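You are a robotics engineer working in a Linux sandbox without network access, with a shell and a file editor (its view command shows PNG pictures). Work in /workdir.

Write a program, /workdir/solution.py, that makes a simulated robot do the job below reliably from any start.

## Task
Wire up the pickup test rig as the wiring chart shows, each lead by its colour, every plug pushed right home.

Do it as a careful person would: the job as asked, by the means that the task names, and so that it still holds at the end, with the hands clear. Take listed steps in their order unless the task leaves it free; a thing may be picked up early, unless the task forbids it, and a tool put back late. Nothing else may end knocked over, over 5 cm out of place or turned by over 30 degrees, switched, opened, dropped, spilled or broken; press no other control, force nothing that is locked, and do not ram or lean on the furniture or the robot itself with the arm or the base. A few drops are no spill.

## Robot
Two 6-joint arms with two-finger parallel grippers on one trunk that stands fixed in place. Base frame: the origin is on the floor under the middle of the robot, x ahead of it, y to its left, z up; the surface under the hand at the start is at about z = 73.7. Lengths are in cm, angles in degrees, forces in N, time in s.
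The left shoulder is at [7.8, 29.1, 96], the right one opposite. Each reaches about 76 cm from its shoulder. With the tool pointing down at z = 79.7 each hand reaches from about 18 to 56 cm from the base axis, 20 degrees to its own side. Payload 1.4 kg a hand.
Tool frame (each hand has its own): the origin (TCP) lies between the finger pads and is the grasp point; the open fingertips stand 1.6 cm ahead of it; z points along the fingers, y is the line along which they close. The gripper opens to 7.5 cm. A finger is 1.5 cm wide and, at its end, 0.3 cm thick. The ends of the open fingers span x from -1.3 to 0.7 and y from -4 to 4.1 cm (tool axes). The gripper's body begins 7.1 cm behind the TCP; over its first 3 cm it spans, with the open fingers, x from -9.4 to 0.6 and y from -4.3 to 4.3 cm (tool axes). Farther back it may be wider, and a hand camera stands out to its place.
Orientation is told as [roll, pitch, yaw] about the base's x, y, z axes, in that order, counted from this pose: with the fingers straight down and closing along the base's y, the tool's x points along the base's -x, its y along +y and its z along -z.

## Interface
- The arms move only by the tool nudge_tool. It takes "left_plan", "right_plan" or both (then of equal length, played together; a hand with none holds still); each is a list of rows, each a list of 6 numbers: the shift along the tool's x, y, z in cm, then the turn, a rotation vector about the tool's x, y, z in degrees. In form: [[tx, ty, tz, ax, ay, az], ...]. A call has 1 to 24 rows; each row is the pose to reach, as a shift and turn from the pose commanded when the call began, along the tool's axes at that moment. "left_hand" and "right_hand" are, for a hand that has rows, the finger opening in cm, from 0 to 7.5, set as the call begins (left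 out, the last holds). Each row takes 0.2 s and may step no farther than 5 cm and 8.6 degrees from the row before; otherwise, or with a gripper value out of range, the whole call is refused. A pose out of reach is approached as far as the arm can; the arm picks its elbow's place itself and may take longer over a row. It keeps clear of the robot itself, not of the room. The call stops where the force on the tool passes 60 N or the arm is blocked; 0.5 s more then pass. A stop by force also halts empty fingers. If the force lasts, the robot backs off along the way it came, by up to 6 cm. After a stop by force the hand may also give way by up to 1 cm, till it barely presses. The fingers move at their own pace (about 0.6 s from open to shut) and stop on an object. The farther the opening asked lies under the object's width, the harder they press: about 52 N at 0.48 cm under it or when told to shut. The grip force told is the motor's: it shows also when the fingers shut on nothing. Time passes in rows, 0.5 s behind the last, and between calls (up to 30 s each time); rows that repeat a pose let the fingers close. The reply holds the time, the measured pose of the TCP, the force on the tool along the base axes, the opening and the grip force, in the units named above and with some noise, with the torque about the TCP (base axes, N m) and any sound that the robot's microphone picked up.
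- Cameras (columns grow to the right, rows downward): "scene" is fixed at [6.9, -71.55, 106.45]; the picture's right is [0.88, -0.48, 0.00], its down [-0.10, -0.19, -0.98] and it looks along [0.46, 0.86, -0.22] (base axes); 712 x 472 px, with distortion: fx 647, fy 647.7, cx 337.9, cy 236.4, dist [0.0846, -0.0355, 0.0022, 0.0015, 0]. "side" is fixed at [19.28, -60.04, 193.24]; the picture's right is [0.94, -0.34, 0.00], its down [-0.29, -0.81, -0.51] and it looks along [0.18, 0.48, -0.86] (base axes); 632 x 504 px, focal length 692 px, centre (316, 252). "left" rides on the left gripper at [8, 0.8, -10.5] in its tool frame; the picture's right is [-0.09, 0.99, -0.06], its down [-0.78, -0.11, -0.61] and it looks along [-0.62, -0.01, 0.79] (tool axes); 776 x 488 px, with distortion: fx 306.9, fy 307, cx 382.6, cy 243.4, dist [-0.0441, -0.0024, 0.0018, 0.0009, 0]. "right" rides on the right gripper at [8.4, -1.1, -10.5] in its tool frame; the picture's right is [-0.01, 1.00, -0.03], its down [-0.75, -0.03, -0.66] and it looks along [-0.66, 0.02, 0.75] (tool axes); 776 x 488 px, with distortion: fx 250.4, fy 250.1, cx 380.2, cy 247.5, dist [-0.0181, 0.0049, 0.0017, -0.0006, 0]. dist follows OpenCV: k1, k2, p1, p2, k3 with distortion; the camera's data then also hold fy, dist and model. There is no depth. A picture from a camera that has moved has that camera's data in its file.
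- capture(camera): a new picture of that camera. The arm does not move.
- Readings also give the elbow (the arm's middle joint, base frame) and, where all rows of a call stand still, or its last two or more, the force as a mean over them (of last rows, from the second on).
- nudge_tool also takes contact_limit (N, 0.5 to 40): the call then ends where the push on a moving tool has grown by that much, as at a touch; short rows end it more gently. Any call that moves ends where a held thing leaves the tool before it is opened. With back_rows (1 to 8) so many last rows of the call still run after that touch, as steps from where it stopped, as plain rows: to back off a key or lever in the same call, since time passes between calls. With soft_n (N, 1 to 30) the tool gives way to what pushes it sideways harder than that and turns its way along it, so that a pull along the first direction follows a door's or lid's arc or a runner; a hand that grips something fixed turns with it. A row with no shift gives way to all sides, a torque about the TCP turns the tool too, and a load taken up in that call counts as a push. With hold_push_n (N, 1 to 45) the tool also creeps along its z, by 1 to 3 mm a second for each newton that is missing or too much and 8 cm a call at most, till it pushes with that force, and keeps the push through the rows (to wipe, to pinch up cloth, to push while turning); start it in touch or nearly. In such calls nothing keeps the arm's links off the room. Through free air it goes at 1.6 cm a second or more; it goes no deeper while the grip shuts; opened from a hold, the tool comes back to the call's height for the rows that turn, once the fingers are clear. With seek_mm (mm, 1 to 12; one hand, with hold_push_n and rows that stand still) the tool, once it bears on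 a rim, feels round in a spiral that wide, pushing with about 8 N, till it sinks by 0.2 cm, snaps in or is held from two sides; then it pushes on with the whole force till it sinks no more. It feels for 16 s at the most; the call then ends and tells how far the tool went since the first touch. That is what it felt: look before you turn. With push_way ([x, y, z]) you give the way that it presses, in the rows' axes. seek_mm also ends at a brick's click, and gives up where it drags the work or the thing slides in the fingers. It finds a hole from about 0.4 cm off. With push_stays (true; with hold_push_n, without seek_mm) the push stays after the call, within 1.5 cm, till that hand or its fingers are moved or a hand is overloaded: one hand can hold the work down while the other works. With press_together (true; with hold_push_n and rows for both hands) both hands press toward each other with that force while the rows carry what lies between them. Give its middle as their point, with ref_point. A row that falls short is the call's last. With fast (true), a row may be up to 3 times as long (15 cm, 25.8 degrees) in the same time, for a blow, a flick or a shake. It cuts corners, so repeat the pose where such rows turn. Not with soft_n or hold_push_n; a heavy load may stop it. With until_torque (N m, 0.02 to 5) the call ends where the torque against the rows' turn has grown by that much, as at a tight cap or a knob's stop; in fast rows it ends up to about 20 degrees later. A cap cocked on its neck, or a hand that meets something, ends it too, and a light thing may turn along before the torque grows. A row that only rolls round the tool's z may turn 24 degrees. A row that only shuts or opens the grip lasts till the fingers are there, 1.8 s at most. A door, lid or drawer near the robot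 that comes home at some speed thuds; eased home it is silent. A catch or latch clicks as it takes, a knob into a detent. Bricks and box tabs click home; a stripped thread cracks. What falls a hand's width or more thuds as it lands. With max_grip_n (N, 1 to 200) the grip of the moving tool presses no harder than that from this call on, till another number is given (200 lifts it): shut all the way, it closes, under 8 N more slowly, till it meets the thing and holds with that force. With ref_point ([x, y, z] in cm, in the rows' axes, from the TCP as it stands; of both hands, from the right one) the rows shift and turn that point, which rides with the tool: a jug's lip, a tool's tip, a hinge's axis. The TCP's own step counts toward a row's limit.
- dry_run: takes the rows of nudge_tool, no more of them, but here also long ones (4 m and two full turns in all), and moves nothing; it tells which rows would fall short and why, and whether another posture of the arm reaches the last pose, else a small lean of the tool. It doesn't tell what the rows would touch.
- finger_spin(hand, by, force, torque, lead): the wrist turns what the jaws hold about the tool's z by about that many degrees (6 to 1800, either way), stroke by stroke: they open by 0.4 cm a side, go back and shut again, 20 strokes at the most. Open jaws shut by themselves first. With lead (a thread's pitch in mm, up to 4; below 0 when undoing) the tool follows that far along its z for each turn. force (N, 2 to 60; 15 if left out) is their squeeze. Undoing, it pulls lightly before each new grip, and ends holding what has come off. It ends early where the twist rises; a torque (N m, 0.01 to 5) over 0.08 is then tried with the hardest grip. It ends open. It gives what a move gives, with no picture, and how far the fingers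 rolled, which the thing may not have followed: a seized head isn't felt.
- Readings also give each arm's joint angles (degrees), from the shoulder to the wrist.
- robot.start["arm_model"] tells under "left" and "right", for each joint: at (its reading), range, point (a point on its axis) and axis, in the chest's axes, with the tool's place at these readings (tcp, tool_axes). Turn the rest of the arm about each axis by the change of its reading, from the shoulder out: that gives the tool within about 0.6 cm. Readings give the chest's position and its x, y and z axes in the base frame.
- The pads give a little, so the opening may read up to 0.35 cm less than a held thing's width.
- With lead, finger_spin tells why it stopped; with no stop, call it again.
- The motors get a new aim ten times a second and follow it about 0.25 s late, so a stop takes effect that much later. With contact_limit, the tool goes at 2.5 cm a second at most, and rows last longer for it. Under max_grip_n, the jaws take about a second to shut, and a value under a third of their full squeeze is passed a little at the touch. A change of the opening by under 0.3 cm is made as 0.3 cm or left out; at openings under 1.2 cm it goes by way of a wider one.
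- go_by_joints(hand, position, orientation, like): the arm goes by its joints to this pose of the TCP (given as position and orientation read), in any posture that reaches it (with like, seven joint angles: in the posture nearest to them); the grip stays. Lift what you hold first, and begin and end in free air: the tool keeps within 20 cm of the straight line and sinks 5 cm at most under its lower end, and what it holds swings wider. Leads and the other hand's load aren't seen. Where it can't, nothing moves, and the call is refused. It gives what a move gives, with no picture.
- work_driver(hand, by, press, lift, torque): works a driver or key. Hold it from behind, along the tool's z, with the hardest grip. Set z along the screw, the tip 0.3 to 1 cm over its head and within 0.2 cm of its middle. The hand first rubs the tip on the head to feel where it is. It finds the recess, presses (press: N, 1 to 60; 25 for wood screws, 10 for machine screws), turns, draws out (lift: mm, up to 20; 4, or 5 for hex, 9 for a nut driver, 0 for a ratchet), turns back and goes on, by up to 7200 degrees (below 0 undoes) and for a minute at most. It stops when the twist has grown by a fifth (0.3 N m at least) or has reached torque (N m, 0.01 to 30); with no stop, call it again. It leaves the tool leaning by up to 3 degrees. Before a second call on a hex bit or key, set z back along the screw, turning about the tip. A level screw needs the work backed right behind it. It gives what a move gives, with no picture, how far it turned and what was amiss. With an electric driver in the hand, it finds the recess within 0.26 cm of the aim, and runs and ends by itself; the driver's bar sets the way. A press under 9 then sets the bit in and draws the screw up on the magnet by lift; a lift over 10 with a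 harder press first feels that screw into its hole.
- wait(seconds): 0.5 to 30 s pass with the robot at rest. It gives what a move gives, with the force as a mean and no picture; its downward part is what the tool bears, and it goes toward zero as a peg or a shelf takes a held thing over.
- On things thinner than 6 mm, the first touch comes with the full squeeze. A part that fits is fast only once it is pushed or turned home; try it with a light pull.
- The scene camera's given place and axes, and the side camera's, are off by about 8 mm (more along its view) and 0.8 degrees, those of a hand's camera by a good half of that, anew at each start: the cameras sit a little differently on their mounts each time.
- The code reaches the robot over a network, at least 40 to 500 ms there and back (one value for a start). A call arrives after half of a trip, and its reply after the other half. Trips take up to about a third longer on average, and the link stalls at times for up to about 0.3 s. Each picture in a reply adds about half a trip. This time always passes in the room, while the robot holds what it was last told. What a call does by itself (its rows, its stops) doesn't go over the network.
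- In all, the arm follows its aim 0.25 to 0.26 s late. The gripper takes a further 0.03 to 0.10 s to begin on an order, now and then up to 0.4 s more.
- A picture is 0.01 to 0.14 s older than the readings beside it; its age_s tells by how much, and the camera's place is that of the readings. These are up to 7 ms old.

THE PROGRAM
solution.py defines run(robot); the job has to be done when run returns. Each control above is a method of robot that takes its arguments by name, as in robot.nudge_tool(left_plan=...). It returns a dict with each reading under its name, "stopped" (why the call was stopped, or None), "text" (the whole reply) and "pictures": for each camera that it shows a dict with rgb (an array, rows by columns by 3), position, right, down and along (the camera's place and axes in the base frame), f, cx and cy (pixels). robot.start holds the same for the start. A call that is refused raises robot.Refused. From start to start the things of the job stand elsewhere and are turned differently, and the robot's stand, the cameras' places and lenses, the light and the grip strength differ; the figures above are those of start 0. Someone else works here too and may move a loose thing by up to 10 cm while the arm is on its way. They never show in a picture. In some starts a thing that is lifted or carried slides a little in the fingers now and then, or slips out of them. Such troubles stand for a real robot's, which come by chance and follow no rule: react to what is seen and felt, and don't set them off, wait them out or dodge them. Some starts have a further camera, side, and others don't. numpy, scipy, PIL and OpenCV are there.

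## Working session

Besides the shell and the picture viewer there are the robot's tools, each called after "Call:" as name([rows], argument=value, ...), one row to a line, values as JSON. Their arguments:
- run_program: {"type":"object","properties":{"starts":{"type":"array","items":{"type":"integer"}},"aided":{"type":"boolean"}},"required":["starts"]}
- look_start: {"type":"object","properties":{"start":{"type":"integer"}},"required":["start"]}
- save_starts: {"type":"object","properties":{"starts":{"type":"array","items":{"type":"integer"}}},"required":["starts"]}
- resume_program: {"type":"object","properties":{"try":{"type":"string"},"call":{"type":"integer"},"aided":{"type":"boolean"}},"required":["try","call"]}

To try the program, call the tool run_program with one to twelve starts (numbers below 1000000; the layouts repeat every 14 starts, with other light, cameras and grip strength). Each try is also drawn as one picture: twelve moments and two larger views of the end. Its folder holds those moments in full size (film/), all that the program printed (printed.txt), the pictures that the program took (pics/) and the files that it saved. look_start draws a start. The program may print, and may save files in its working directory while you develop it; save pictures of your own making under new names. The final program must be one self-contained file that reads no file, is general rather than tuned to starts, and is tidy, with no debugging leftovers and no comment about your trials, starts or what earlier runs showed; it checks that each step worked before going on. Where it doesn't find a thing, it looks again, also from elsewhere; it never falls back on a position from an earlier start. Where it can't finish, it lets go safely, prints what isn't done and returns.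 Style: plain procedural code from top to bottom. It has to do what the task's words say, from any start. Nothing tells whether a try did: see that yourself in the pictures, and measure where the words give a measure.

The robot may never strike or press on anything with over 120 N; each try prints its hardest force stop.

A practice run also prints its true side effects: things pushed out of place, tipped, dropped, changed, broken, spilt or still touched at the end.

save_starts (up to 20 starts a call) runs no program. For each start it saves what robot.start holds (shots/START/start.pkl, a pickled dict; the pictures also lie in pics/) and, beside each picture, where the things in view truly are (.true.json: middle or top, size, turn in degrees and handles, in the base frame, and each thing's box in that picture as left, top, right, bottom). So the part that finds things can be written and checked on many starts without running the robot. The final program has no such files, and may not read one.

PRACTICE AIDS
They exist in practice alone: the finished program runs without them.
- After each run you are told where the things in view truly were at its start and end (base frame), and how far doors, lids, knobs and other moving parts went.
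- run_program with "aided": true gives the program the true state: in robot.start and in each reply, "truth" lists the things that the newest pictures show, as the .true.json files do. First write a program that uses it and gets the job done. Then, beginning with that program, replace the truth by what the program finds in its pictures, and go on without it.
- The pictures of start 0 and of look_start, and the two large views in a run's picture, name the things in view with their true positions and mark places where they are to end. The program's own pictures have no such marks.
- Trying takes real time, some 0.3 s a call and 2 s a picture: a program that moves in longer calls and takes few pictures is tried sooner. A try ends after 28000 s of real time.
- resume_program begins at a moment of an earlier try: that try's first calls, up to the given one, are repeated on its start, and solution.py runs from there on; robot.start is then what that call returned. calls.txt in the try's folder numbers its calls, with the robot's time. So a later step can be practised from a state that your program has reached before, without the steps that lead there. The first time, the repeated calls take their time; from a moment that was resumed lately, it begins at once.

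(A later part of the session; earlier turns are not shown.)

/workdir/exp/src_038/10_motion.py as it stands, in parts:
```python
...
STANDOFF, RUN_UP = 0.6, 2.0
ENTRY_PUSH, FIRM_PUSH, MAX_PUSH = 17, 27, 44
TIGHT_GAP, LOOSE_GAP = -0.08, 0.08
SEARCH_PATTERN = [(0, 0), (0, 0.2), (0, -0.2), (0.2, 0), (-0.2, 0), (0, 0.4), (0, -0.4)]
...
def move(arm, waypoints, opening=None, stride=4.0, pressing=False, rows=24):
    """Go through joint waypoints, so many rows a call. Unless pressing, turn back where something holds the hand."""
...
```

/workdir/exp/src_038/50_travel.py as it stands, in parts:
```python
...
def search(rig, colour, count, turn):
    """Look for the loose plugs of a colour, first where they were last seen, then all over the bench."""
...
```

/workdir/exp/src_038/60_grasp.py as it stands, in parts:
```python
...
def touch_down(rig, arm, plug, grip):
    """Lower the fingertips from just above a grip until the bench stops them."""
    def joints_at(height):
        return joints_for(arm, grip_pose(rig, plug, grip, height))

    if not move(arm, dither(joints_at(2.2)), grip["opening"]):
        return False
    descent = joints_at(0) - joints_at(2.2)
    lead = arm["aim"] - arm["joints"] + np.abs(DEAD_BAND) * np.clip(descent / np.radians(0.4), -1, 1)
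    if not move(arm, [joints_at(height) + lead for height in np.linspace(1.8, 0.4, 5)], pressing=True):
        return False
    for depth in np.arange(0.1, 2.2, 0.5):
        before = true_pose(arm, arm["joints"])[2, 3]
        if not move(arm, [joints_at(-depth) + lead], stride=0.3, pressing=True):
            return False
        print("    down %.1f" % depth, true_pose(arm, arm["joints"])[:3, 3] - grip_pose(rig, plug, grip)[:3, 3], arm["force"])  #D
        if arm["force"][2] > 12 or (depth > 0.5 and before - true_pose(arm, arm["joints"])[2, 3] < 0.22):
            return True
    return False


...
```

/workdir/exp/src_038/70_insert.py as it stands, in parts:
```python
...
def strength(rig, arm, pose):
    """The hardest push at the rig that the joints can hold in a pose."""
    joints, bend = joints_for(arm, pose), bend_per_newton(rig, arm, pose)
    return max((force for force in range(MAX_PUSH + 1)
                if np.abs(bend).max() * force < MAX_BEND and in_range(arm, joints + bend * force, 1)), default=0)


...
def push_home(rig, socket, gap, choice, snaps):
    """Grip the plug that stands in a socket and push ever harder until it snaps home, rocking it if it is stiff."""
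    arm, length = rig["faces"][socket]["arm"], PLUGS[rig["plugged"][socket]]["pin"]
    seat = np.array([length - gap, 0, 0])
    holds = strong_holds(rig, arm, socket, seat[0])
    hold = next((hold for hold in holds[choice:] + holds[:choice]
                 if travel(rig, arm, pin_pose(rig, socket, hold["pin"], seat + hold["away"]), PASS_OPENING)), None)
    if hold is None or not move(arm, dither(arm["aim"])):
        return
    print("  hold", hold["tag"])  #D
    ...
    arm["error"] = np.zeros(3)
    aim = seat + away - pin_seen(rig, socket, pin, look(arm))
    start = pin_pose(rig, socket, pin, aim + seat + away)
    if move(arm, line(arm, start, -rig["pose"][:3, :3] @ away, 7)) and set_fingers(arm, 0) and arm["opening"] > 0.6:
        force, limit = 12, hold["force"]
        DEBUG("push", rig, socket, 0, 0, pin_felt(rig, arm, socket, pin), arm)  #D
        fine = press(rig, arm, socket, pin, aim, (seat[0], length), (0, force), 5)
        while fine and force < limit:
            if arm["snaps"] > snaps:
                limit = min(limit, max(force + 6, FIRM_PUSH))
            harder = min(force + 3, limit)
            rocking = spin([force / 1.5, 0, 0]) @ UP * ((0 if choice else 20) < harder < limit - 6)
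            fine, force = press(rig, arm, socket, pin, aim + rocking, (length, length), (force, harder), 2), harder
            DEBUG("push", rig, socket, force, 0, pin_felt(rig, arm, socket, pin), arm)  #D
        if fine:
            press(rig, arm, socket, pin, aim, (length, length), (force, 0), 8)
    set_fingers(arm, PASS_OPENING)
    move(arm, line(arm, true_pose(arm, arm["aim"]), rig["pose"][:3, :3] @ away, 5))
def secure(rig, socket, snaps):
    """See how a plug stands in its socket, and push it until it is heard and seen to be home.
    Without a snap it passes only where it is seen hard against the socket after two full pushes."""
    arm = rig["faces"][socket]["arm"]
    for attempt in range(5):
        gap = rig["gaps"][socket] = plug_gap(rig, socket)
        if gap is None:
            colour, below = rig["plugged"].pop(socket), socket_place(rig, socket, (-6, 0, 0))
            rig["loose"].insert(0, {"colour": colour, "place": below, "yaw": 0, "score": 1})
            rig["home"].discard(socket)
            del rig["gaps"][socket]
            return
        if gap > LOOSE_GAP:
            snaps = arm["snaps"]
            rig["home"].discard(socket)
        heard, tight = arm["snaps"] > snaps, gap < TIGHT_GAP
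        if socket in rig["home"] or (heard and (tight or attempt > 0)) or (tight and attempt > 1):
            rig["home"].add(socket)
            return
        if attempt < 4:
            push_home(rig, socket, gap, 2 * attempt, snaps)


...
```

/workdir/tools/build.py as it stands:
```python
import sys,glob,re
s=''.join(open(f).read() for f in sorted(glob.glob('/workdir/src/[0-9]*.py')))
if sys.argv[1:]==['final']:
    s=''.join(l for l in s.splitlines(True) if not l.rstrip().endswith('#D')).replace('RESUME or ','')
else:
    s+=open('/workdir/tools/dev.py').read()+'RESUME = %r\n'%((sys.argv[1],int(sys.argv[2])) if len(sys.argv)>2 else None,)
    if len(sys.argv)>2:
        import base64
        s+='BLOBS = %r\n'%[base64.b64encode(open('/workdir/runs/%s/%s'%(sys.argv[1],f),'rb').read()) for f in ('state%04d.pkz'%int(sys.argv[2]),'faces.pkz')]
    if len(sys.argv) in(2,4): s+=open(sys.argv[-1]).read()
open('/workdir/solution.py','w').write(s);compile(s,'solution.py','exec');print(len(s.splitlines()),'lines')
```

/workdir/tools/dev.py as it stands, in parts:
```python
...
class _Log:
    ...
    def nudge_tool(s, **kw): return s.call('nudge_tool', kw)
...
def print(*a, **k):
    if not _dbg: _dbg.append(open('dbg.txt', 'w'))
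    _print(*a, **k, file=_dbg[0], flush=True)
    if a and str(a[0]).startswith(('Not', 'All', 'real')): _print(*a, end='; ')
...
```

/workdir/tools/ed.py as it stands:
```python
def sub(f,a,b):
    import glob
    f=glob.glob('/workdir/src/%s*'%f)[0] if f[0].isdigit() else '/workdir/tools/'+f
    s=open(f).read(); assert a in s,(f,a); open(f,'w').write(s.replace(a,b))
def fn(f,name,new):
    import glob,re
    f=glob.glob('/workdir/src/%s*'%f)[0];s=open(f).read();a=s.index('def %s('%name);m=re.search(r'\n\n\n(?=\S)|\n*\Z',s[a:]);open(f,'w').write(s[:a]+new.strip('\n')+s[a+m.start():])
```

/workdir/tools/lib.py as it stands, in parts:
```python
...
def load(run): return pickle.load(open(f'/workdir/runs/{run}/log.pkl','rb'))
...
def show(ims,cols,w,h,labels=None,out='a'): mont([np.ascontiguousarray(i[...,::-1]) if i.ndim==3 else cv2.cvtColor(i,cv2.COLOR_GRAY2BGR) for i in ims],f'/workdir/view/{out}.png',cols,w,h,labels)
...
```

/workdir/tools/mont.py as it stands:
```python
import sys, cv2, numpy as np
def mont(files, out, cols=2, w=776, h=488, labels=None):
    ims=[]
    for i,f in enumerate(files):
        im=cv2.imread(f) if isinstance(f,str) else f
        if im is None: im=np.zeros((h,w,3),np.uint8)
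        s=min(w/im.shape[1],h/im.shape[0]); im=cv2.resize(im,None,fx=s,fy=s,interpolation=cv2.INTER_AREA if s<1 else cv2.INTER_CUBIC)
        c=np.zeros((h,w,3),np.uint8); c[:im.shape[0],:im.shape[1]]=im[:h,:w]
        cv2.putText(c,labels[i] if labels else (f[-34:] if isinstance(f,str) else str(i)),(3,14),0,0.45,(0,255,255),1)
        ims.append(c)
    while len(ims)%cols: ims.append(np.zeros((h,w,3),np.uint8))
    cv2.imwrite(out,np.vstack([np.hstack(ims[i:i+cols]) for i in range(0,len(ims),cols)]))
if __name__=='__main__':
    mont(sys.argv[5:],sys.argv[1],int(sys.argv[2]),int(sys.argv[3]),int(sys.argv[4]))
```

```bash
cd /workdir; for r in runs/03[5-7]_start*; do echo == $r; grep -E "gap|hold|SNAP|snap" $r/dbg.txt | head -0; done; sed -n 1,200p tools/dev.py
```

```text
== runs/035_start106
== runs/035_start56
== runs/035_start60
== runs/035_start61
== runs/035_start62
== runs/035_start67
== runs/035_start69
== runs/035_start74
== runs/035_start75
== runs/035_start76
== runs/036_start56
== runs/036_start57
== runs/036_start58
== runs/036_start59
== runs/036_start63
== runs/036_start65
== runs/036_start66
== runs/036_start68
== runs/036_start90
== runs/037_start51
== runs/037_start52
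== runs/037_start65
== runs/037_start72
== runs/037_start78
== runs/037_start83
== runs/037_start88
== runs/037_start89


# ---- development harness
import pickle as _pk, time as _tm, traceback as _tb
np.set_printoptions(suppress=True, linewidth=200, precision=2)
_T0 = _tm.time(); LIMIT = 7500
class _Log:
    def __init__(s, robot):
        s.r = robot; s.Refused = robot.Refused; s.start = robot.start; s.log = [('start', {}, s.strip(robot.start))]; s.last = robot.start
        s.truth = robot.start.get('truth', [])
    def __getstate__(s): return {}
    def strip(s, r):
        r = dict(r); r['pictures'] = {c: {k: (cv2.imencode('.png', v)[1] if k == 'rgb' else v) for k, v in p.items()} for c, p in r.get('pictures', {}).items() if c in ('left', 'right')}; return r
    def call(s, n, kw):
        if _tm.time() - _T0 > LIMIT: raise TimeoutError
        r = getattr(s.r, n)(**kw); s.log.append((n, kw, s.strip(r))); s.last = r
        if 'truth' in r: s.truth = r['truth']
        return r
    def nudge_tool(s, **kw): return s.call('nudge_tool', kw)
    def capture(s, **kw): return s.call('capture', kw)
    def dry_run(s, **kw): return s.call('dry_run', kw)
    def go_by_joints(s, **kw): return s.call('go_by_joints', kw)
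    def wait(s, **kw): return s.call('wait', kw)
_run = run
_print = print
_dbg = []
def print(*a, **k):
    if not _dbg: _dbg.append(open('dbg.txt', 'w'))
    _print(*a, **k, file=_dbg[0], flush=True)
    if a and str(a[0]).startswith(('Not', 'All', 'real')): _print(*a, end='; ')
def run(robot):
    global ROBOT, _T0; _T0 = _tm.time()
    ROBOT = _Log(robot); t = _tm.time()
    try: _run(ROBOT)
    except Exception: print(_tb.format_exc()); _print('CRASH', _tb.format_exc().split('\n')[-2])
    finally:
        _pk.dump(ROBOT.log, open('log.pkl', 'wb')); print('real %.0f s, cpu %.0f s, calls %d' % (_tm.time() - t, _tm.process_time(), len(ROBOT.log)))
def _true(colour, near):
    T = [t for t in ROBOT.truth if t['name'] == colour + ' jack plug']
    if not T: return ''
    t = min(T, key=lambda t: np.linalg.norm(np.array(t['centre']) - near)); return 'TRUE %s %.0f %.0f' % (t['centre'], t['yaw'] + 90, t['tilt'])
_cur = {}
def DEBUG(what, *a):
    n = len(ROBOT.log) - 1 + (RESUME[1] if RESUME else 0)
    if what == 'seen': print('  seen', a[0]['colour'], a[0]['place'], '%.0f s%.2f' % (np.degrees(a[0]['yaw']), a[0]['score']), '#%d' % n)
    if what == 'grip': print('  grip', {k: round(float(v), 2) for k, v in a[0].items() if k != 'kind'}, _true(a[1]['colour'], a[1]['place']))
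    if what == 'plan':
        s = a[0]; print(' plan', s['arm']['name'], s['plug']['place'], 'tilt', s['grip']['tilt'], 'rev', s['grip']['reversed'], '->', ('DRAG%.0f' % s['at']['behind'] if 'behind' in s['at'] else '') + ('roll%d' % s['grip']['roll'] if s['grip']['roll'] else ''), s.get('socket') or (s['spot']['place'][:2], round(np.degrees(s['spot']['yaw']))), 'cost %.0f' % s['cost'], 'cpu %.0f' % _tm.process_time())
    if what == 'held': _cur['c'] = a[0]
    if what == 'pin':
        d = np.linalg.inv(a[3]) @ a[4]; print('  pin #%d' % n, 'tip', d[:3, 3], 'pitch %.1f' % np.degrees(np.arcsin(d[2, 0])), a[2][-1].get('sure'), _true(_cur['c'], socket_place(a[0], a[1], (-5, 0, 0)))); ROBOT.log[-1][1]['pin'] = (_cur['c'], a[1], a[3], a[4])
    if what == 'gap': _cur['c'] = a[2]; print('  gap', a[1], a[3] and round(a[3], 2), np.round(a[4].get('score', 0), 2), a[4].get('agree'), '#%d' % n, _true(a[2], socket_place(a[0], a[1], (-1, 0, 0)))); ROBOT.log[-1][1]['gap'] = (a[2], a[1])
    if what == 'tip': print('   NO MATCH' if a[5] else '   tip', a[2], a[3].get('agree'), 'err', a[3]['arm']['error'], '#%d' % n, _true(_cur['c'], socket_place(a[0], a[1], (-3, 0, 0)))); ROBOT.log[-1][1]['note'] = ('tip', _cur['c'], a[4], a[1], a[2])
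    if what == 'push': print('    push %.0f reached %.2f' % a[2:4], a[4], a[5]['force'], a[5]['opening'], _true(_cur['c'], socket_place(a[0], a[1], (-2, 0, 0))))
    if what in ('step', 'end'):
        print('\n== %s' % what, a[1:], '#%d' % n, 't', [r[2]['time_s'] for r in ROBOT.log if 'time_s' in r[2]][-1], 'cpu %.0f' % _tm.process_time())
        rig = dict(a[0], bulky=None, loose=[dict(p, flat=None, cord=None) for p in a[0]['loose']])
        import gzip
        faces = rig['faces']; rig['faces'] = {k: f['arm']['name'] for k, f in faces.items()}
        if 'f' not in _cur:
            _cur['f'] = 1
            with gzip.open('faces.pkz', 'wb', 1) as f: _pk.dump({k: dict(f, arm=None) for k, f in faces.items()}, f)
        for arm in rig['arms']: arm['robot'] = None
        with gzip.open('state%04d.pkz' % n, 'wb', 1) as f: _pk.dump(rig, f)
        for arm in rig['arms']: arm['robot'] = ROBOT
    if what == 'resume':
        import gzip
        import base64
        rig, faces = [_pk.loads(gzip.decompress(base64.b64decode(b))) for b in BLOBS]
        for arm in rig['arms']: arm['robot'] = a[0]
        if rig.pop('rebuilt', 0):
            for arm in rig['arms']: take_readings(arm, a[0].start); arm['aim'] = arm['joints']
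        rig['faces'] = {k: dict(faces[k], arm=rig['arms'][nm == 'right']) for k, nm in rig['faces'].items()}
        return rig
_make_arm = make_arm
def make_arm(robot, name): return {} if RESUME else _make_arm(robot, name)
```

```bash
cd /workdir; cat > /tmp/g.py <<'E'
import glob,re,collections
import numpy as np
for r in sorted(glob.glob('runs/03[5-7]_start*')):
    try: L=open(r+'/dbg.txt').read().split('\n')
    except: continue
    seq=collections.OrderedDict(); cur=None; mx=None
    for l in L:
        m=re.match(r'  gap (.+?) (None|-?[\d.]+) ',l)
        if m:
            cur=m.group(1); t=re.search(r'TRUE \[([-\d.]+), ([-\d.]+)',l)
            seq.setdefault(cur,[]).append(m.group(2)+('(%s)'%t.group(1) if t else ''))
        if l.startswith('  hold') and cur: seq[cur].append('H'+l[7:].replace(' ',''))
    out=[]
    for k,v in seq.items():
        g=[float(x.split('(')[0]) for x in v if x[0] not in 'HN']
        if g and (g[-1]>-0.08 or (len(g)>1 and g[-2]>-0.08)): out.append(k+': '+' '.join(v))
    print(r[5:], *out, sep='\n    ')
E
python3 /tmp/g.py
```

```text
035_start106
    MIDDLE: -0.02(49.6) -0.02(49.6)
035_start56
    INPUT: 0.66(56.2) H(57,55,44) -0.14(57.0)
035_start60
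    tuner OUT: 0.9(41.6) H(61,-45,44) -0.06(42.7) -0.06(42.7)
    IN: 0.02(43.1) 0.02(43.1)
    C: -0.06(44.2) -0.14(44.2)
035_start61
    INPUT: -0.02(48.2) -0.02(48.2)
    selector OUT: 1.02(49.5) H(61,-45,44) -0.06(50.6) -0.1(50.6)
    IN: 1.06(48.5) H(57,-55,44) -0.06(49.7) -0.1(49.7)
    B: 0.46(50.5) H(61,-35,44) -0.06(51.0) -0.14(51.0)
    MIDDLE: 0.5(52.5) H(57,55,44) -0.14(53.1) -0.06(53.1)
035_start62
    INPUT: 1.18(42.6) H(57,-55,44) -0.1(44.0) -0.06(44.0)
    selector OUT: 0.9(43.4) H(57,35,44) -0.02(44.4) -0.06(44.4)
    IN: 0.94(43.2) H(61,-35,44) -0.06(44.3) -0.14(44.3)
    C: 0.46(43.5) H(61,35,44) -0.06(44.0) -0.14(44.0)
    BRIDGE: 0.26(44.2) H(57,-55,44) -0.06(44.6) -0.06(44.6)
035_start67
035_start69
    selector OUT: 0.9(46.1) H(61,35,44) -0.06(47.1) -0.1(47.1)
    NECK: 0.46(44.6) H(52,-55,40) -0.02(45.1) -0.06(45.1)
    MIDDLE: 0.02(44.7) 0.02(44.7)
    BRIDGE: 0.42(44.0) H(61,-45,44) -0.06(44.4) -0.02(44.4)
035_start74
    C: -0.02(44.1) -0.02(44.1)
035_start75
035_start76
    NECK: -0.06(44.3) -0.06(44.3)
    MIDDLE: -0.06(44.5) -0.14(44.5)
    C: 0.02(43.9) -0.02(43.9)
036_start56
    BRIDGE: -0.02(50.2) -0.02(50.2)
036_start57
    NECK: -0.14(49.1) -0.06(49.1)
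    MIDDLE: 0.18(49.2) H(52,55,39) -0.06(49.5) -0.14(49.5)
    BRIDGE: 0.02(49.7) 0.02(49.7)
036_start58
    selector OUT: 0.94(47.3) H(57,35,44) 0.02(48.2) 0.02(48.2)
    A: 0.34(46.1) H(61,45,44) -0.06(46.6) -0.06(46.6)
    B: 0.02(46.8) 0.02(46.8)
    MIDDLE: 0.1(45.0) H(52,-55,41) 0.06(45.1) 0.02(45.1)
036_start59
    MIDDLE: 0.22(47.2) H(52,55,39) -0.06(47.5) -0.14(47.5)
036_start63
    IN: -0.1(47.2) -0.06(47.2)
036_start65
    tuner OUT: -0.18(47.5) -0.06(47.5)
    INPUT: 0.86(46.4) H(52,-55,40) -0.1(47.5) -0.06(47.5)
036_start66
036_start68
    INPUT: 0.94(53.3) H(57,-55,44) 0.02(54.3) 0.02(54.3)
    IN: 0.98(51.7) H(57,-55,44) -0.06(52.8) -0.1(52.8)
    NECK: 0.38(47.8) H(52,55,40) -0.06(48.4) -0.14(48.4)
    B: 0.38(49.6) H(57,45,44) 0.02(50.0) -0.02(50.0)
    MIDDLE: 0.46(47.3) H(52,-55,38) -0.02(47.7) -0.06(47.7)
    C: 0.42(50.1) H(61,35,44) -0.02(50.5) -0.1(50.5)
    BRIDGE: 0.46(46.5) H(52,-55,40) -0.06(47.1) -0.1(47.1)
036_start90
    MIDDLE: 0.46(44.0) H(52,-55,40) -0.06(44.5) -0.14(44.5)
037_start51
    NECK: 0.38(46.4) H(45,55,35) -0.1(46.9) -0.02(46.9)
    MIDDLE: 0.42(46.5) H(52,-55,40) -0.06(47.0) -0.1(47.0)
037_start52
    IN: 0.74(51.1) H(57,-55,44) -0.06(52.0) -0.1(52.0)
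    NECK: -0.14(54.3) -0.02(54.3)
    MIDDLE: 0.22(54.5) H(57,55,44) -0.1(54.8) -0.06(54.8)
037_start65
    NECK: -0.06(47.0) H(45,55,35) -0.02(46.9) -0.1(46.9)
037_start72
    MIDDLE: 0.46(44.7) H(57,-55,44) -0.06(45.2) -0.1(45.2)
037_start78
    B: 0.42(47.1) H(57,55,44) -0.06(47.6) -0.14(47.6)
037_start83
    B: -0.06(46.0) H(61,45,44) -0.06(46.0) -0.1(46.0)
037_start88
    MIDDLE: 0.34(46.4) H(52,55,38) -0.06(46.9) -0.14(46.9)
037_start89
    tuner OUT: 0.94(48.0) H(57,-55,43) -0.06(49.2) -0.1(49.2)
    selector OUT: 0.86(49.4) H(61,-45,44) -0.06(50.6) -0.1(50.6)
    IN: 0.98(48.6) H(57,-55,44) -0.06(49.7) -0.06(49.7)
    MIDDLE: 0.5(52.5) H(57,55,44) -0.06(53.1) -0.02(53.1)
```

```bash
cd /workdir; grep -n -B8 -A6 "SHORT" runs/035_start69/dbg.txt | cut -c1-220; grep -c "SHORT" runs/03[5-7]*/dbg.txt | grep -v ":0"; grep -n "def set_fingers" -A12 src/50_travel.py src/20_camera.py; tail -3 src/10_motion.py
```

```text
185-== step ('blue', 2) #363 t 492.1 cpu 31
186-  seen blue [23.89 33.98 74.1 ] 113 s0.89 #366
187-  room 0.00
188- plan left [23.89 33.98 74.1 ] tilt 0 rev 1 ->  (array([35. ,  1.5]), 15) cost 26 cpu 31
189-  seen blue [23.97 34.   74.1 ] 113 s0.91 #370
190-  grip {'tilt': 0.0, 'reversed': 1.0, 'roll': 0.0, 'radius': 0.7, 'aside': 0.0, 'along': 0.0, 'opening': 2.8, 'crowding': 0.0} TRUE [23.5, 34.8, 74.0] -66 90
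191-    down 0.1 [-0.3   0.05 -0.02] [-1.  -1.4  8. ]
192-    down 0.6 [-0.27  0.07 -0.09] [-2.5 -3.3 17. ]
193:SHORT left stopped in row 1 (left hand): the force on the tool passed its limit at 60 N (the readings are from after the stop); the commanded pose is now the measured one []
194-
195-== step ('blue', 3) #377 t 513.3 cpu 32
196-  settled [ 0.08 -0.05 -0.03  0.12 -0.09 -0.02] None
197-  seen blue [23.75 34.   74.1 ] 112 s0.90 #381
198-  room 0.00
199- plan left [23.75 34.   74.1 ] tilt 25 rev 0 ->  (array([ 36.5, -12. ]), 0) cost 44 cpu 32
runs/035_start106/dbg.txt:2
runs/035_start69/dbg.txt:1
runs/036_start65/dbg.txt:1
runs/036_start90/dbg.txt:1
runs/037_start65/dbg.txt:7
runs/037_start78/dbg.txt:1
runs/037_start88/dbg.txt:1
src/50_travel.py:110:def set_fingers(arm, opening):
src/50_travel.py-111-    return move(arm, [arm["aim"]] * 4, opening, pressing=True)
src/50_travel.py-112-
src/50_travel.py-113-
src/50_travel.py-114-def line(arm, pose, shift, count):
src/50_travel.py-115-    return [joints_for(arm, shifted(pose, np.asarray(shift) * part)) for part in np.linspace(0, 1, count + 1)[1:]]
src/50_travel.py-116-
src/50_travel.py-117-
src/50_travel.py-118-def rise(arm, height, opening=None):
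src/50_travel.py-119-    return move(arm, line(arm, true_pose(arm, arm["aim"]), UP * height, 4), opening)
src/50_travel.py-120-
src/50_travel.py-121-
src/50_travel.py-122-# ---------------------------------------------------------------- looking round
def dither(joints):
    """A dying wiggle that leaves every joint in the middle of its friction band."""
    return [joints + DEAD_BAND * size for size in (0, 3, -2.6, 2.2, -1.8, 1.5, -1.2, 0.9, -0.6, 0)]
```

```bash
cd /workdir; show(){ grep -n -A$3 "gap $2" runs/$1/dbg.txt | head -$(( $3 + 1 )) | cut -c1-170; echo; }; show 036_start58 "selector OUT" 14; show 036_start68 "INPUT" 16; show 036_start58 "MIDDLE" 12; show 037_start65 "NECK" 12; show 037_start83 "B " 12;  show 037_start89 "IN " 14
```

```text
170:  gap selector OUT 0.94 [1.62 0.96] (41, 41) #343 TRUE [47.3, 6.4, 78.7] 6 90
171-  hold (57, 35, 44)
172-   tip [ 0.45 -1.83  2.74] (37, 41) err [-0.1   0.08 -0.13] #347 TRUE [47.3, 6.4, 78.7] 6 90
173-    push 0 reached 0.00 [ 2.12 -0.23  0.44] [-1.7  0.6  0.1] 1.23 TRUE [47.3, 6.4, 78.6] 7 91
174-    push 15 reached 0.00 [2.53 0.22 0.68] [-18.3   1.8   1.8] 1.23 TRUE [47.4, 6.4, 78.7] 5 90
175-    push 18 reached 0.00 [2.78 0.25 0.77] [-16.9  -1.4  -1.2] 1.23 TRUE [47.6, 6.4, 78.6] 6 91
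176-    push 21 reached 0.00 [3.12 0.29 0.88] [-17.2  -3.9  -2.1] 1.23 TRUE [47.9, 6.4, 78.6] 7 91
177-    push 24 reached 0.00 [3.41 0.31 0.84] [-22.4   1.6   0.1] 1.23 TRUE [48.1, 6.4, 78.6] 8 91
178-  HEARD ['heard: snap']
179-    push 27 reached 0.00 [3.53 0.37 0.98] [-24.4  -4.4   2.3] 1.23 TRUE [48.2, 6.4, 78.6] 8 91
180-    push 30 reached 0.00 [3.59 0.41 1.03] [-25.9  -1.2   0.2] 1.23 TRUE [48.2, 6.4, 78.6] 8 91
181:  gap selector OUT 0.02 [1.55 0.97] (40, 41) #362 TRUE [48.2, 6.4, 78.7] 7 91
182-
183-== step ('blue', 2) #362 t 568.5 cpu 29
184-  seen blue [28.81 35.41 75.22] 102 s0.91 #365

126:  gap INPUT 0.94 [1.6  0.86] (31, 43) #258 TRUE [53.3, -23.8, 78.8] 187 90
127-  hold (57, -55, 44)
128-   tip [0.66 2.76 2.04] (27, 43) err [ 0.12 -0.07 -0.04] #262 TRUE [53.3, -23.8, 78.8] 187 90
129-    push 0 reached 0.00 [1.9  0.07 0.13] [-1.4  0.1  0.9] 1.29 TRUE [53.3, -23.8, 78.8] 186 91
130-    push 15 reached 0.00 [2.35 0.12 0.35] [-23.1  -1.3   2.8] 1.27 TRUE [53.5, -23.7, 78.8] 185 91
131-    push 18 reached 0.00 [2.42 0.14 0.43] [-25.4   0.7   1.8] 1.27 TRUE [53.5, -23.7, 78.8] 185 90
132-    push 21 reached 0.00 [2.58 0.2  0.52] [-18.1  -2.2   1. ] 1.27 TRUE [53.6, -23.7, 78.8] 185 90
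133-    push 24 reached 0.00 [3.21 0.18 0.56] [-24.7   2.4   1.2] 1.27 TRUE [54.2, -23.7, 78.8] 187 90
134-  HEARD ['heard: snap']
135-    push 27 reached 0.00 [3.36 0.27 0.53] [-32.5  -2.8   7.1] 1.27 TRUE [54.3, -23.6, 78.8] 185 91
136-    push 30 reached 0.00 [3.43 0.24 0.72] [-27.5  -3.1  -0.8] 1.27 TRUE [54.3, -23.6, 78.8] 185 91
137:  gap INPUT 0.02 [1.53 0.83] (29, 43) #277 TRUE [54.3, -23.6, 78.8] 185 91
138-
139-== step ('blue', 0) #277 t 391.9 cpu 28
140-  seen blue [19.91 34.85 75.13] -146 s0.93 #282
141-  seen blue [26.22 39.25 75.13] -127 s0.41 #282
142-  seen blue [19.76 34.75 75.13] -146 s0.93 #285

394:  gap MIDDLE 0.1 [1.57 0.87] (32, 40) #764 TRUE [45.0, 39.6, 78.6] 157 91
395-  hold (52, -55, 41)
396-   tip [-0.12  3.2   1.83] (32, 40) err [ 0.03  0.29 -0.14] #768 TRUE [45.0, 39.6, 78.6] 157 91
397-    push 0 reached 0.00 [1.35 0.2  0.21] [-0.3  0.4  0. ] 0.99 TRUE [45.0, 39.6, 78.6] 164 91
398-  HEARD ['heard: snap']
399-    push 15 reached 0.00 [1.7  0.21 0.51] [-13.8  -1.8  -0.2] 0.99 TRUE [45.1, 39.6, 78.6] 160 91
400:  gap MIDDLE 0.06 [1.58 0.87] (34, 40) #778 TRUE [45.1, 39.6, 78.6] 160 91
401-
402-== step ('green', 0) #778 t 1237.6 cpu 49
403-  seen green [ 26.55 -12.52  75.07] 131 s0.77 #783
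404-  seen green [26.04 -9.7  75.07] 141 s0.62 #783
405-  room 0.00
406-  room 0.08

291:  gap NECK -0.06 [1.61 0.93] (41, 42) #512 TRUE [47.0, 28.7, 77.5] 3 91
292-  hold (45, 55, 35)
293-   tip [-0.25 -2.83  1.9 ] (33, 42) err [-0.13 -0.12  0.02] #516 TRUE [47.0, 28.7, 77.5] 3 91
294-SHORT left stopped in row 4 (left hand): the held thing left the tool; the commanded pose is now the measured one []
295-  settled [-0.08 -0.08 -0.06  0.24 -0.06 -0.11] None
296:  gap NECK -0.02 [1.43 0.87] (41, 42) #524 TRUE [46.9, 28.7, 77.5] 1 91
297-
298-== step ('red', 2) #524 t 825.3 cpu 42
299-  seen red [26.27 38.16 73.85] 175 s0.89 #527
300-  room 0.00
301- plan left [26.27 38.16 73.85] tilt -15 rev 1 ->  (array([33.5, 18. ]), -90) cost 23 cpu 43
302-  seen red [26.32 38.2  73.85] 174 s0.90 #531
303-  grip {'tilt': -15.0, 'reversed': 1.0, 'roll': 0.0, 'radius': 0.55, 'aside': 0.0, 'along': 0.0, 'opening': 2.5, 'crowding': 0.0} TRUE [26.3, 37.7, 73.9] 174 91

391:  gap B -0.06 [1.62 0.93] (24, 34) #742 TRUE [46.0, 18.4, 77.4] 5 91
392-  hold (61, 45, 44)
393-   tip [ 0.1  -2.48  2.41] (15, 34) err [ 0.14 -0.06 -0.08] #746 TRUE [46.0, 18.4, 77.4] 5 91
394-    push 0 reached 0.00 [ 1.52 -0.01  0.1 ] [0.3 1.2 0.5] 0.99 TRUE [46.0, 18.5, 77.4] 4 91
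395-    push 15 reached 0.00 [1.8  0.1  0.42] [-12.1   0.8   0.6] 0.99 TRUE [46.0, 18.4, 77.4] 5 91
396-    push 18 reached 0.00 [1.86 0.1  0.5 ] [-15.3  -0.1   0.1] 0.99 TRUE [46.0, 18.4, 77.4] 5 91
397-    push 21 reached 0.00 [1.9  0.14 0.52] [-18.6  -0.7   1.2] 0.99 TRUE [46.0, 18.4, 77.4] 5 91
398-    push 24 reached 0.00 [2.01 0.11 0.62] [-20.5  -0.4  -0.3] 0.99 TRUE [46.0, 18.4, 77.4] 5 91
399-    push 27 reached 0.00 [2.05 0.13 0.65] [-24.   -1.2   0.9] 0.99 TRUE [46.0, 18.4, 77.4] 5 91
400:  gap B -0.06 [1.63 0.94] (24, 34) #760 TRUE [46.0, 18.4, 77.4] 5 91
401-
402-== step ('yellow', 2) #760 t 1099.6 cpu 47
403-  seen yellow [34.48 -4.35 73.92] 63 s0.98 #765

268:  gap IN 0.98 [1.42 0.97] (25, 35) #517 TRUE [48.6, -23.3, 79.0] 175 91
269-  hold (57, -55, 44)
270-   tip [0.51 2.96 2.18] (22, 35) err [-0.01  0.12 -0.08] #521 TRUE [48.6, -23.3, 79.0] 175 91
271-    push 0 reached 0.00 [2.18 0.08 0.19] [-0.5  0.6 -0.3] 1.29 TRUE [48.6, -23.3, 79.0] 175 91
272-    push 15 reached 0.00 [2.53 0.06 0.34] [-17.    3.7   1.2] 1.29 TRUE [48.7, -23.3, 79.0] 174 91
273-    push 18 reached 0.00 [2.57 0.04 0.35] [-22.9   3.    1.3] 1.29 TRUE [48.7, -23.3, 79.0] 174 91
274-    push 21 reached 0.00 [2.65 0.08 0.48] [-21.    2.2  -2.8] 1.29 TRUE [48.7, -23.2, 79.1] 174 91
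275-    push 24 reached 0.00 [2.98 0.02 0.48] [-26.9   6.   -0.1] 1.29 TRUE [49.0, -23.3, 79.0] 175 91
276-    push 27 reached 0.00 [3.04 0.06 0.45] [-32.3   1.5   4.2] 1.29 TRUE [49.0, -23.3, 79.0] 174 91
277-    push 30 reached 0.00 [3.15 0.07 0.57] [-29.2   1.4   1. ] 1.29 TRUE [49.1, -23.3, 79.1] 174 91
278-  HEARD ['heard: snap']
279-    push 33 reached 0.00 [3.64 0.06 0.67] [-31.    5.9  -0.7] 1.29 TRUE [49.6, -23.4, 79.0] 175 91
280-    push 36 reached 0.00 [3.8  0.14 0.69] [-29.    1.8  -1.1] 1.25 TRUE [49.7, -23.4, 79.0] 175 91
281-    push 39 reached 0.00 [3.83 0.12 0.68] [-32.7   1.2  -1.5] 1.25 TRUE [49.7, -23.4, 79.0] 174 91
282:  gap IN -0.06 [1.45 0.97] (24, 35) #539 TRUE [49.7, -23.4, 79.1] 175 91
```

```bash
cd /workdir; grep -h "SHORT" runs/03[5-7]*/dbg.txt | cut -c1-150; cat > /tmp/h.py <<'E'
import glob,re,pickle,numpy as np
np.set_printoptions(suppress=True,precision=1,linewidth=200)
rows=[]
for r in sorted(glob.glob('runs/03[5-7]_start*')):
    try: log=pickle.load(open(r+'/log.pkl','rb'))
    except Exception as e: continue
    for i,(n,kw,rep) in enumerate(log):
        if n!='nudge_tool': continue
        for a in ('left','right'):
            if kw.get(a+'_hand')==0.0:
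                p=log[i-1][2]
                if a+'_force' not in p or a+'_position' not in p: continue
                rows.append((r[5:],i,a,p[a+'_position'][2],p[a+'_force'][2],rep[a+'_force'][2],rep[a+'_gripper_width'],p[a+'_gripper_width'],bool(rep['stopped']),p[a+'_orientation']))
pickle.dump(rows,open('/tmp/rows.pkl','wb'))
rows=[x for x in rows if x[3]<77]
print(len(rows))
f0=np.array([x[4] for x in rows]); f1=np.array([x[5] for x in rows])
print(np.percentile(f0,[5,25,50,75,95,100]),np.percentile(f1,[5,25,50,75,95,100]))
for x in sorted(rows,key=lambda x:-x[5])[:12]: print(x)
print([x for x in rows if x[8]])
E
python3 /tmp/h.py
```

```text
SHORT right None ["right hand out of reach, approached as far as the arm can: row 2 (row 2: the arm would meet the robot's body; short by 0.4 cm and 1
SHORT right None ["right hand out of reach, approached as far as the arm can: row 2 (row 2: the arm would meet the robot's body; short by 0.7 cm and 2
SHORT left stopped in row 1 (left hand): the force on the tool passed its limit at 60 N (the readings are from after the stop); the commanded pose is 
SHORT right stopped in row 3 (right hand): the held thing left the tool; the commanded pose is now the measured one []
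SHORT left None ["left hand out of reach, approached as far as the arm can: row 1 (row 1: the arm would meet the robot's body; short by 1.6 cm and 0.0
SHORT left None ["left hand out of reach, approached as far as the arm can: row 1 (row 1: the arm would meet the robot's body; short by 0.5 cm and 0.0
SHORT left None ["left hand out of reach, approached as far as the arm can: row 2 (row 2: the arm would meet the robot's body; short by 1.3 cm and 0.0
SHORT left None ["left hand out of reach, approached as far as the arm can: row 1 (row 1: the arm would meet the robot's body; short by 0.3 cm and 0.0
SHORT left None ["left hand out of reach, approached as far as the arm can: row 2 (row 2: the arm would meet the robot's body; short by 0.6 cm and 0.0
SHORT left None ["left hand out of reach, approached as far as the arm can: row 1 (row 1: the arm would meet the robot's body; short by 3.6 cm and 0.0
SHORT left None ["left hand out of reach, approached as far as the arm can: row 1 (row 1: the arm would meet the robot's body; short by 2.5 cm and 0.0
SHORT left stopped in row 4 (left hand): the held thing left the tool; the commanded pose is now the measured one []
SHORT right None ["right hand out of reach, approached as far as the arm can: row 2 (row 2: the arm would meet the robot's body; short by 0.8 cm and 2
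SHORT right None ["right hand out of reach, approached as far as the arm can: row 2 (row 2: the arm would meet the robot's body; short by 0.5 cm and 1
501
[ 4.1  6.5  9.4 12.8 17.5 25.4] [ 2.7  5.3  8.  11.2 16.4 21.3]
('036_start59', 242, 'right', 74.89, 20.5, 21.3, 1.27, 2.67, False, [2.6, -35.9, -47.0])
('037_start83', 381, 'left', 75.14, 20.4, 20.6, 1.28, 2.81, False, [4.8, 0.3, -68.0])
('036_start58', 575, 'left', 76.81, 22.4, 20.5, 0.99, 2.49, False, [-4.2, -38.7, 24.8])
('036_start63', 875, 'left', 74.44, 21.8, 20.3, 0.98, 2.52, False, [1.4, -34.0, 70.4])
('035_start106', 245, 'right', 76.92, 20.4, 19.7, 1.29, 2.8, False, [-7.8, -37.6, 112.1])
('035_start74', 376, 'right', 74.95, 21.5, 19.2, 1.29, 2.67, False, [0.7, -33.8, 43.2])
('036_start56', 524, 'left', 75.14, 19.5, 19.1, 0.94, 2.5, False, [-2.4, -14.5, -27.5])
('035_start76', 784, 'right', 76.7, 19.7, 18.8, 0.22, 1.87, False, [-0.4, 29.7, -64.5])
('035_start106', 291, 'left', 76.14, 20.4, 18.6, 1.32, 2.8, False, [4.4, -34.9, 111.1])
('036_start57', 1025, 'left', 76.11, 21.7, 18.2, 0.99, 2.47, False, [3.9, -36.2, 13.8])
('036_start68', 593, 'left', 76.53, 20.2, 18.1, 1.0, 2.48, False, [-4.5, -1.4, 145.6])
('037_start78', 681, 'left', 76.19, 17.5, 17.7, 1.01, 2.52, False, [3.4, 0.3, 154.0])
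[('035_start69', 375, 'left', 75.12, 17.0, 9.3, 1.63, 2.79, True, [4.6, 0.4, -67.1])]
```

```bash
cd /workdir; for s in 205 209; do echo == $s; grep -n -i -E "stop|go_by" runs/038_start$s/calls.txt | head; done; head -5 runs/038_start205/calls.txt; ls runs/038_start205/pics | head -5; cat tools/fpics.py
```

```text
== 205
1174:1174 1968.4 s go_by_joints
== 209
220:220 386.4 s go_by_joints
1 0.3 s dry_run
2 4.5 s nudge_tool
3 4.9 s dry_run
4 8.1 s nudge_tool
5 8.5 s capture
000_left.json
000_left.png
000_right.json
000_right.png
000_scene.json
exec(open('/workdir/tools/lib.py').read())
run,a,b=sys.argv[1],int(sys.argv[2]),int(sys.argv[3]);k=int(sys.argv[4]) if len(sys.argv)>4 else 1
F=sorted([(int(os.path.basename(f).split('_')[0]),f) for f in glob.glob(f'/workdir/runs/{run}/pics/*.png')]);F=[f for f in F if a<=f[0]<=b][::k][:20]
show([cv2.imread(f)[::-1,::-1,::-1] for n,f in F],4,440,277,[os.path.basename(f) for n,f in F])
```

```bash
cd /workdir; sed -n 1162,1178p runs/038_start205/calls.txt | tr '\n' ';'; echo; sed -n 208,224p runs/038_start209/calls.txt | tr '\n' ';'; echo; ls runs/038_start209/pics | grep png | sed -n 25,70p | tr '\n' ' '; echo; ls runs/038_start205/pics | grep png | sort -n | awk -F_ '$1>1100 && $1<1200' | tr '\n' ' '
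```

```text
1162 1948.8 s nudge_tool;1163 1949.1 s capture;1164 1952.0 s nudge_tool;1165 1952.3 s dry_run;1166 1955.6 s nudge_tool;1167 1956.0 s capture;1168 1959.3 s nudge_tool;1169 1961.2 s nudge_tool;1170 1962.5 s nudge_tool;1171 1963.9 s nudge_tool;1172 1965.8 s nudge_tool;1173 1967.4 s nudge_tool;1174 1968.4 s go_by_joints;1175 1968.7 s dry_run;1176 1972.1 s nudge_tool;1177 1972.5 s capture;1178 1975.3 s nudge_tool;
208 364.4 s capture;209 367.1 s nudge_tool;210 367.8 s dry_run;211 371.2 s nudge_tool;212 371.7 s capture;213 375.3 s nudge_tool;214 377.3 s nudge_tool;215 378.7 s nudge_tool;216 380.1 s nudge_tool;217 381.3 s nudge_tool;218 383.4 s nudge_tool;219 385.2 s nudge_tool;220 386.4 s go_by_joints;221 386.9 s dry_run;222 390.4 s nudge_tool;223 390.9 s capture;224 393.6 s nudge_tool;
084_right.png 087_right.png 092_right.png 096_right.png 099_right.png 1015_left.png 1018_left.png 1022_left.png 103_right.png 1049_left.png 1053_left.png 106_right.png 1070_left.png 1074_left.png 1100_left.png 1104_left.png 110_right.png 1121_left.png 1125_left.png 1137_left.png 1139_left.png 113_right.png 1141_left.png 1143_left.png 1145_left.png 1148_left.png 1164_left.png 1168_left.png 117_right.png 1184_left.png 1190_right.png 1193_right.png 1196_right.png 1201_left.png 1204_left.png 1207_left.png 1211_left.png 1214_left.png 1217_left.png 1220_left.png 123_left.png 128_left.png 161_right.png 166_left.png 174_right.png 189_right.png 
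1112_left.png 1115_left.png 1119_left.png 1135_left.png 1139_left.png 1152_left.png 1154_left.png 1156_left.png 1158_left.png 1160_left.png 1162_left.png 1179_left.png 1183_left.png 1197_left.png 
```

```bash
cd /workdir; python3 - <<'E'
import glob,os,json
for s,c in ((205,1167),(209,212)):
    L=[l.split() for l in open(f'runs/038_start{s}/calls.txt')]
    k=sum(1 for l in L if l[-1]=='capture' and int(l[0])<=c)
    F=sorted([(int(os.path.basename(f).split('_')[0]),f) for f in glob.glob(f'runs/038_start{s}/pics/*.png')]);F=[f for f in F if f[0]>0]
    print(s,k,len(F),sum(1 for l in L if l[-1]=='capture'))
    for n,f in F[k-2:k+2]:
        print('  ',f,json.load(open(f[:-3]+'json'))['position'])
E
```

```text
205 184 203 203
   runs/038_start205/pics/1232_left.png [28.8, 41.38, 97.54]
   runs/038_start205/pics/1236_left.png [20.85, 35.07, 83.05]
   runs/038_start205/pics/1246_left.png [28.49, 41.11, 97.83]
   runs/038_start205/pics/1250_left.png [21.42, 35.17, 83.14]
209 46 175 175
   runs/038_start209/pics/245_right.png [31.08, -16.29, 98.95]
   runs/038_start209/pics/249_right.png [20.87, -18.29, 83.0]
   runs/038_start209/pics/261_right.png [30.96, -16.3, 98.96]
   runs/038_start209/pics/265_right.png [26.6, -17.14, 89.6]
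```

```bash
cd /workdir; python3 - <<'E'
exec(open('/workdir/tools/lib.py').read())
F=['runs/038_start205/pics/1232_left.png','runs/038_start205/pics/1236_left.png','runs/038_start205/pics/1250_left.png','runs/038_start209/pics/245_right.png','runs/038_start209/pics/249_right.png','runs/038_start209/pics/261_right.png']
show([cv2.imread(f)[::-1,::-1,::-1] for f in F],3,580,365,[f[9:] for f in F])
E
```

```text
(no output)
```

View /workdir/view/a.png

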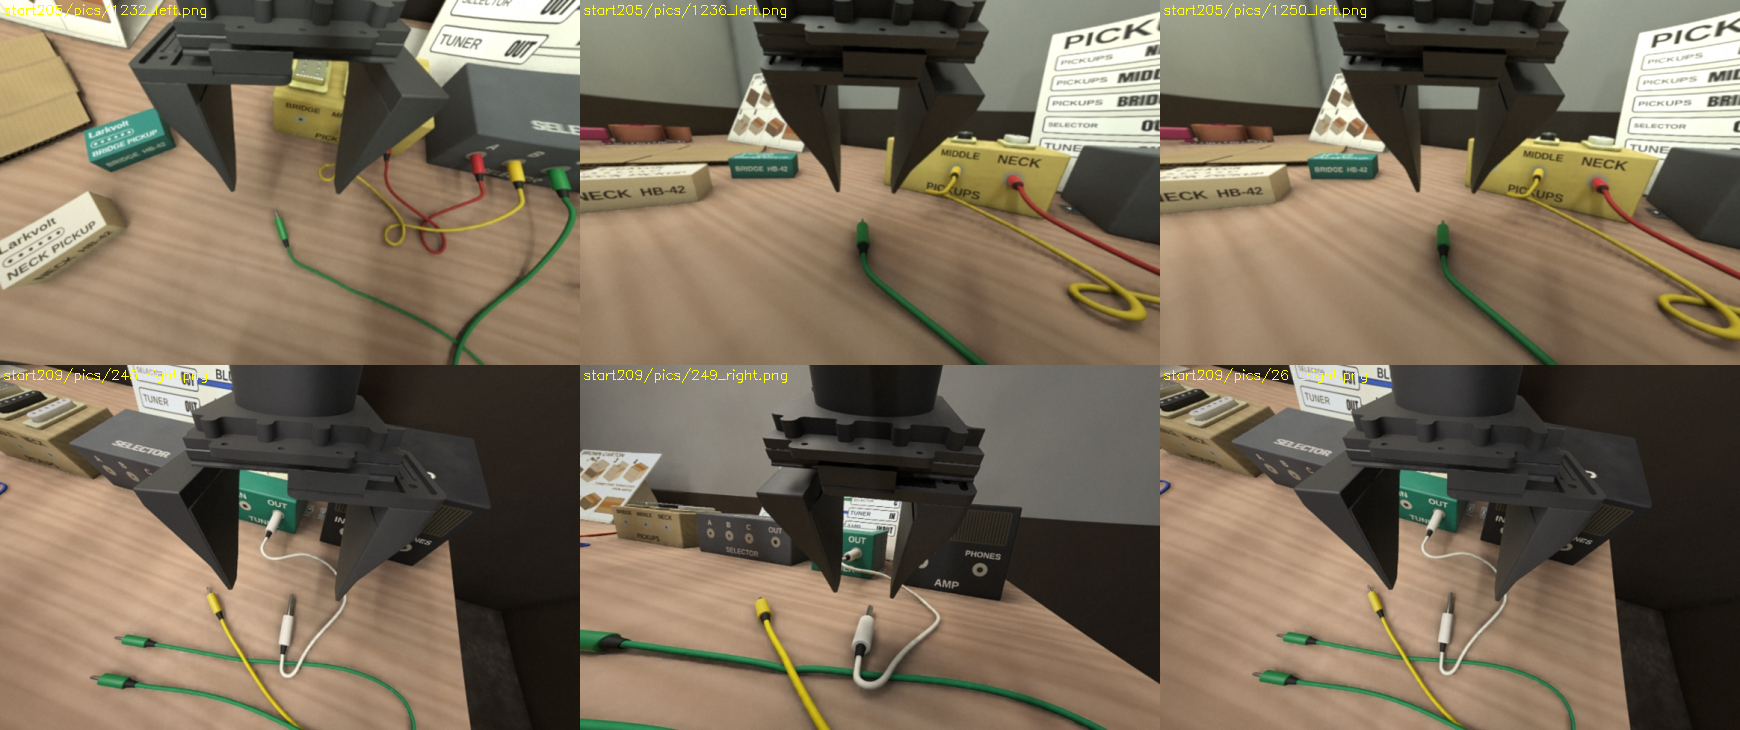

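```bash
cd /workdir; sed -n 372,377p runs/035_start69/calls.txt; cat > solution.py <<'E'
import numpy as np
def run(robot):
    Z=[0]*6
    r=robot.start
    def go(dz):
        return robot.nudge_tool(left_plan=[[0,0,dz/2,0,0,0],[0,0,dz,0,0,0],[0,0,dz,0,0,0]])
    rng=np.random.default_rng(0)
    for target in (None,18,24,8):
        stops=[];fs=[]
        for i in range(1 if target is None else 90):
            if target:
                for _ in range(6):
                    f=r['left_force'][2]
                    if abs(f-target)<3: break
                    r=go(float(np.clip((target-f)/25,-.4,.4)))
            fs.append(r['left_force'][2])
            r=robot.nudge_tool(left_plan=[Z]*2,left_hand=0)
            if r['stopped']: stops.append((i,fs[-1],r['stopped'][:80],r['left_gripper_width']))
            r=robot.nudge_tool(left_plan=[Z],left_hand=float(rng.uniform(2.5,2.9)))
            if r['stopped']: stops.append((i,'open',r['stopped'][:80]))
        print(target,np.mean(fs).round(1),len(stops),stops[:3],r['left_position'])
E
```

```text
372 507.3 s nudge_tool
373 508.3 s nudge_tool
374 509.5 s nudge_tool
375 510.4 s nudge_tool
376 511.8 s nudge_tool
377 513.3 s nudge_tool
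```

Call:
resume_program(try="035_start69", call=374)

```text
start 69: the program ran to its end; ended at 1208 s after 624 calls; force stops 3, the hardest at 60 N; side effects: the hand isn't clear of rig blue lead a; picture: runs/040_start69/film.png
truly, at the start (base frame, cm): red lead middle [40.4, 52.7, 74.0]; red jack plug middle [34.6, 51.3, 73.8], turned 134.0 degrees; red jack plug middle [29.3, 51.0, 73.8], turned 75.0 degrees; yellow lead middle [25.3, -19.1, 73.6]; yellow jack plug middle [20.6, -9.3, 73.8], turned 20.0 degrees; yellow jack plug middle [34.3, -4.1, 73.8], turned -36.0 degrees; green lead middle [28.5, -16.0, 73.6]; green jack plug middle [23.0, 1.4, 73.8], turned 13.0 degrees; green jack plug middle [26.9, 2.2, 73.8], turned 13.0 degrees; blue lead middle [32.5, 44.0, 73.7]; blue jack plug middle [21.1, 42.0, 74.0], turned 94.0 degrees; blue jack plug middle [20.8, 46.0, 74.0], turned 93.0 degrees; white lead middle [39.5, 35.7, 74.1]; white jack plug middle [27.9, 29.5, 74.0], turned 102.0 degrees; white jack plug middle [28.6, 38.3, 74.0], turned 100.0 degrees
truly, at the end (base frame, cm): red lead middle [40.4, 52.7, 74.0]; red jack plug middle [34.6, 51.3, 73.8], turned 134.0 degrees; red jack plug middle [29.3, 51.0, 73.8], turned 75.0 degrees; yellow lead middle [25.3, -19.1, 73.6]; yellow jack plug middle [20.6, -9.3, 73.8], turned 20.0 degrees; yellow jack plug middle [34.3, -4.1, 73.8], turned -36.0 degrees; green lead middle [28.5, -16.0, 73.6]; green jack plug middle [23.0, 1.4, 73.8], turned 13.0 degrees; green jack plug middle [26.9, 2.2, 73.8], turned 13.0 degrees; blue lead middle [34.8, 19.1, 75.0]; blue jack plug middle [24.9, 34.9, 74.0], turned -157.0 degrees; blue jack plug middle [47.1, 7.9, 77.5],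 turned -87.0 degrees; white lead middle [45.4, -15.7, 75.5]; white jack plug middle [48.6, -17.8, 77.4], turned -86.0 degrees; white jack plug middle [48.0, -7.5, 77.5], turned -86.0 degrees; cream pickup box middle [23.2, 70.3, 75.1], turned -33.0 degrees
None 16.1 1 [(0, 16.1, 'stopped in row 1 (left hand): the force on the tool passed its limit at 60 N (th', 1.63)] [23.38, 33.84, 75.24]
18 18.0 1 [(16, 20.6, 'stopped in row 1 (left hand): the force on the tool passed its limit at 60 N (th', 1.28)] [25.01, 34.37, 75.24]
24 23.4 1 [(1, 21.3, 'stopped in row 1 (left hand): the force on the tool passed its limit at 60 N (th', 1.28)] [25.63, 34.85, 75.15]
8 8.1 0 [] [25.58, 34.56, 75.31]
```

```bash
cd /workdir; cp exp/final_038.py solution.py
```

```text
(no output)
```

```bash
cd /workdir; python3 - <<'E'
exec(open('/workdir/tools/ed.py').read())
sub('60','''    """Lower the fingertips from just above a grip until the bench stops them."""''',
'''    """Lower the fingertips from just above a grip until the bench stops them, and leave them resting lightly."""''')
sub('60','''[2, 3] < 0.22):
            return True
''','''[2, 3] < 0.22):
            ease = min((arm["force"][2] - RESTING_PUSH) / 22, 0.6)
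            return ease < 0.15 or move(arm, [joints_at(ease - depth) + lead], pressing=True)
''')
sub('10','ENTRY_PUSH, FIRM_PUSH, MAX_PUSH = 17, 27, 44','RESTING_PUSH, ENTRY_PUSH, FIRM_PUSH, MAX_PUSH = 8, 17, 27, 44')
sub('10','TIGHT_GAP, LOOSE_GAP = -0.08, 0.08','TIGHT_GAP, SNUG_GAP, LOOSE_GAP = -0.08, -0.04, 0.08')
sub('70','''    """Grip the plug that stands in a socket and push ever harder until it snaps home, rocking it if it is stiff."""''',
'''    """Grip the plug that stands in a socket and push ever harder, rocking it if it is stiff.
    A first push ends soon after the snap; later ones, each with another hold, use the whole strength."""''')
sub('70','''            if arm["snaps"] > snaps:
                limit = min(limit, max(force + 6, FIRM_PUSH))''','''            if arm["snaps"] > snaps and not choice:
                limit = min(limit, max(force + 9, FIRM_PUSH))''')
sub('70','''    Without a snap it passes only where it is seen hard against the socket after two full pushes."""''',
'''    The snap alone, or the sight of it hard against the socket alone, will do only after two pushes."""''')
sub('70','''        heard, tight = arm["snaps"] > snaps, gap < TIGHT_GAP
        if socket in rig["home"] or (heard and (tight or attempt > 0)) or (tight and attempt > 1):''',
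'''        heard = arm["snaps"] > snaps
        tight = gap < (SNUG_GAP if heard and attempt else TIGHT_GAP)
        if socket in rig["home"] or (heard and tight) or ((heard or tight) and attempt > 1):''')
E
python3 tools/build.py; grep -n "ease" solution.py; ls shots | tr '\n' ' '
```

```text
1775 lines
1081:            ease = min((arm["force"][2] - RESTING_PUSH) / 22, 0.6)
1082:            return ease < 0.15 or move(arm, [joints_at(ease - depth) + lead], pressing=True)
0 1 10 1001 103 104 106 11 12 123456 13 14 15 16 17 18 19 2 200 20002 234567 3 300003 345678 4 404040 5 55555 6 666661 7 777772 8 88883 9 999999 
```

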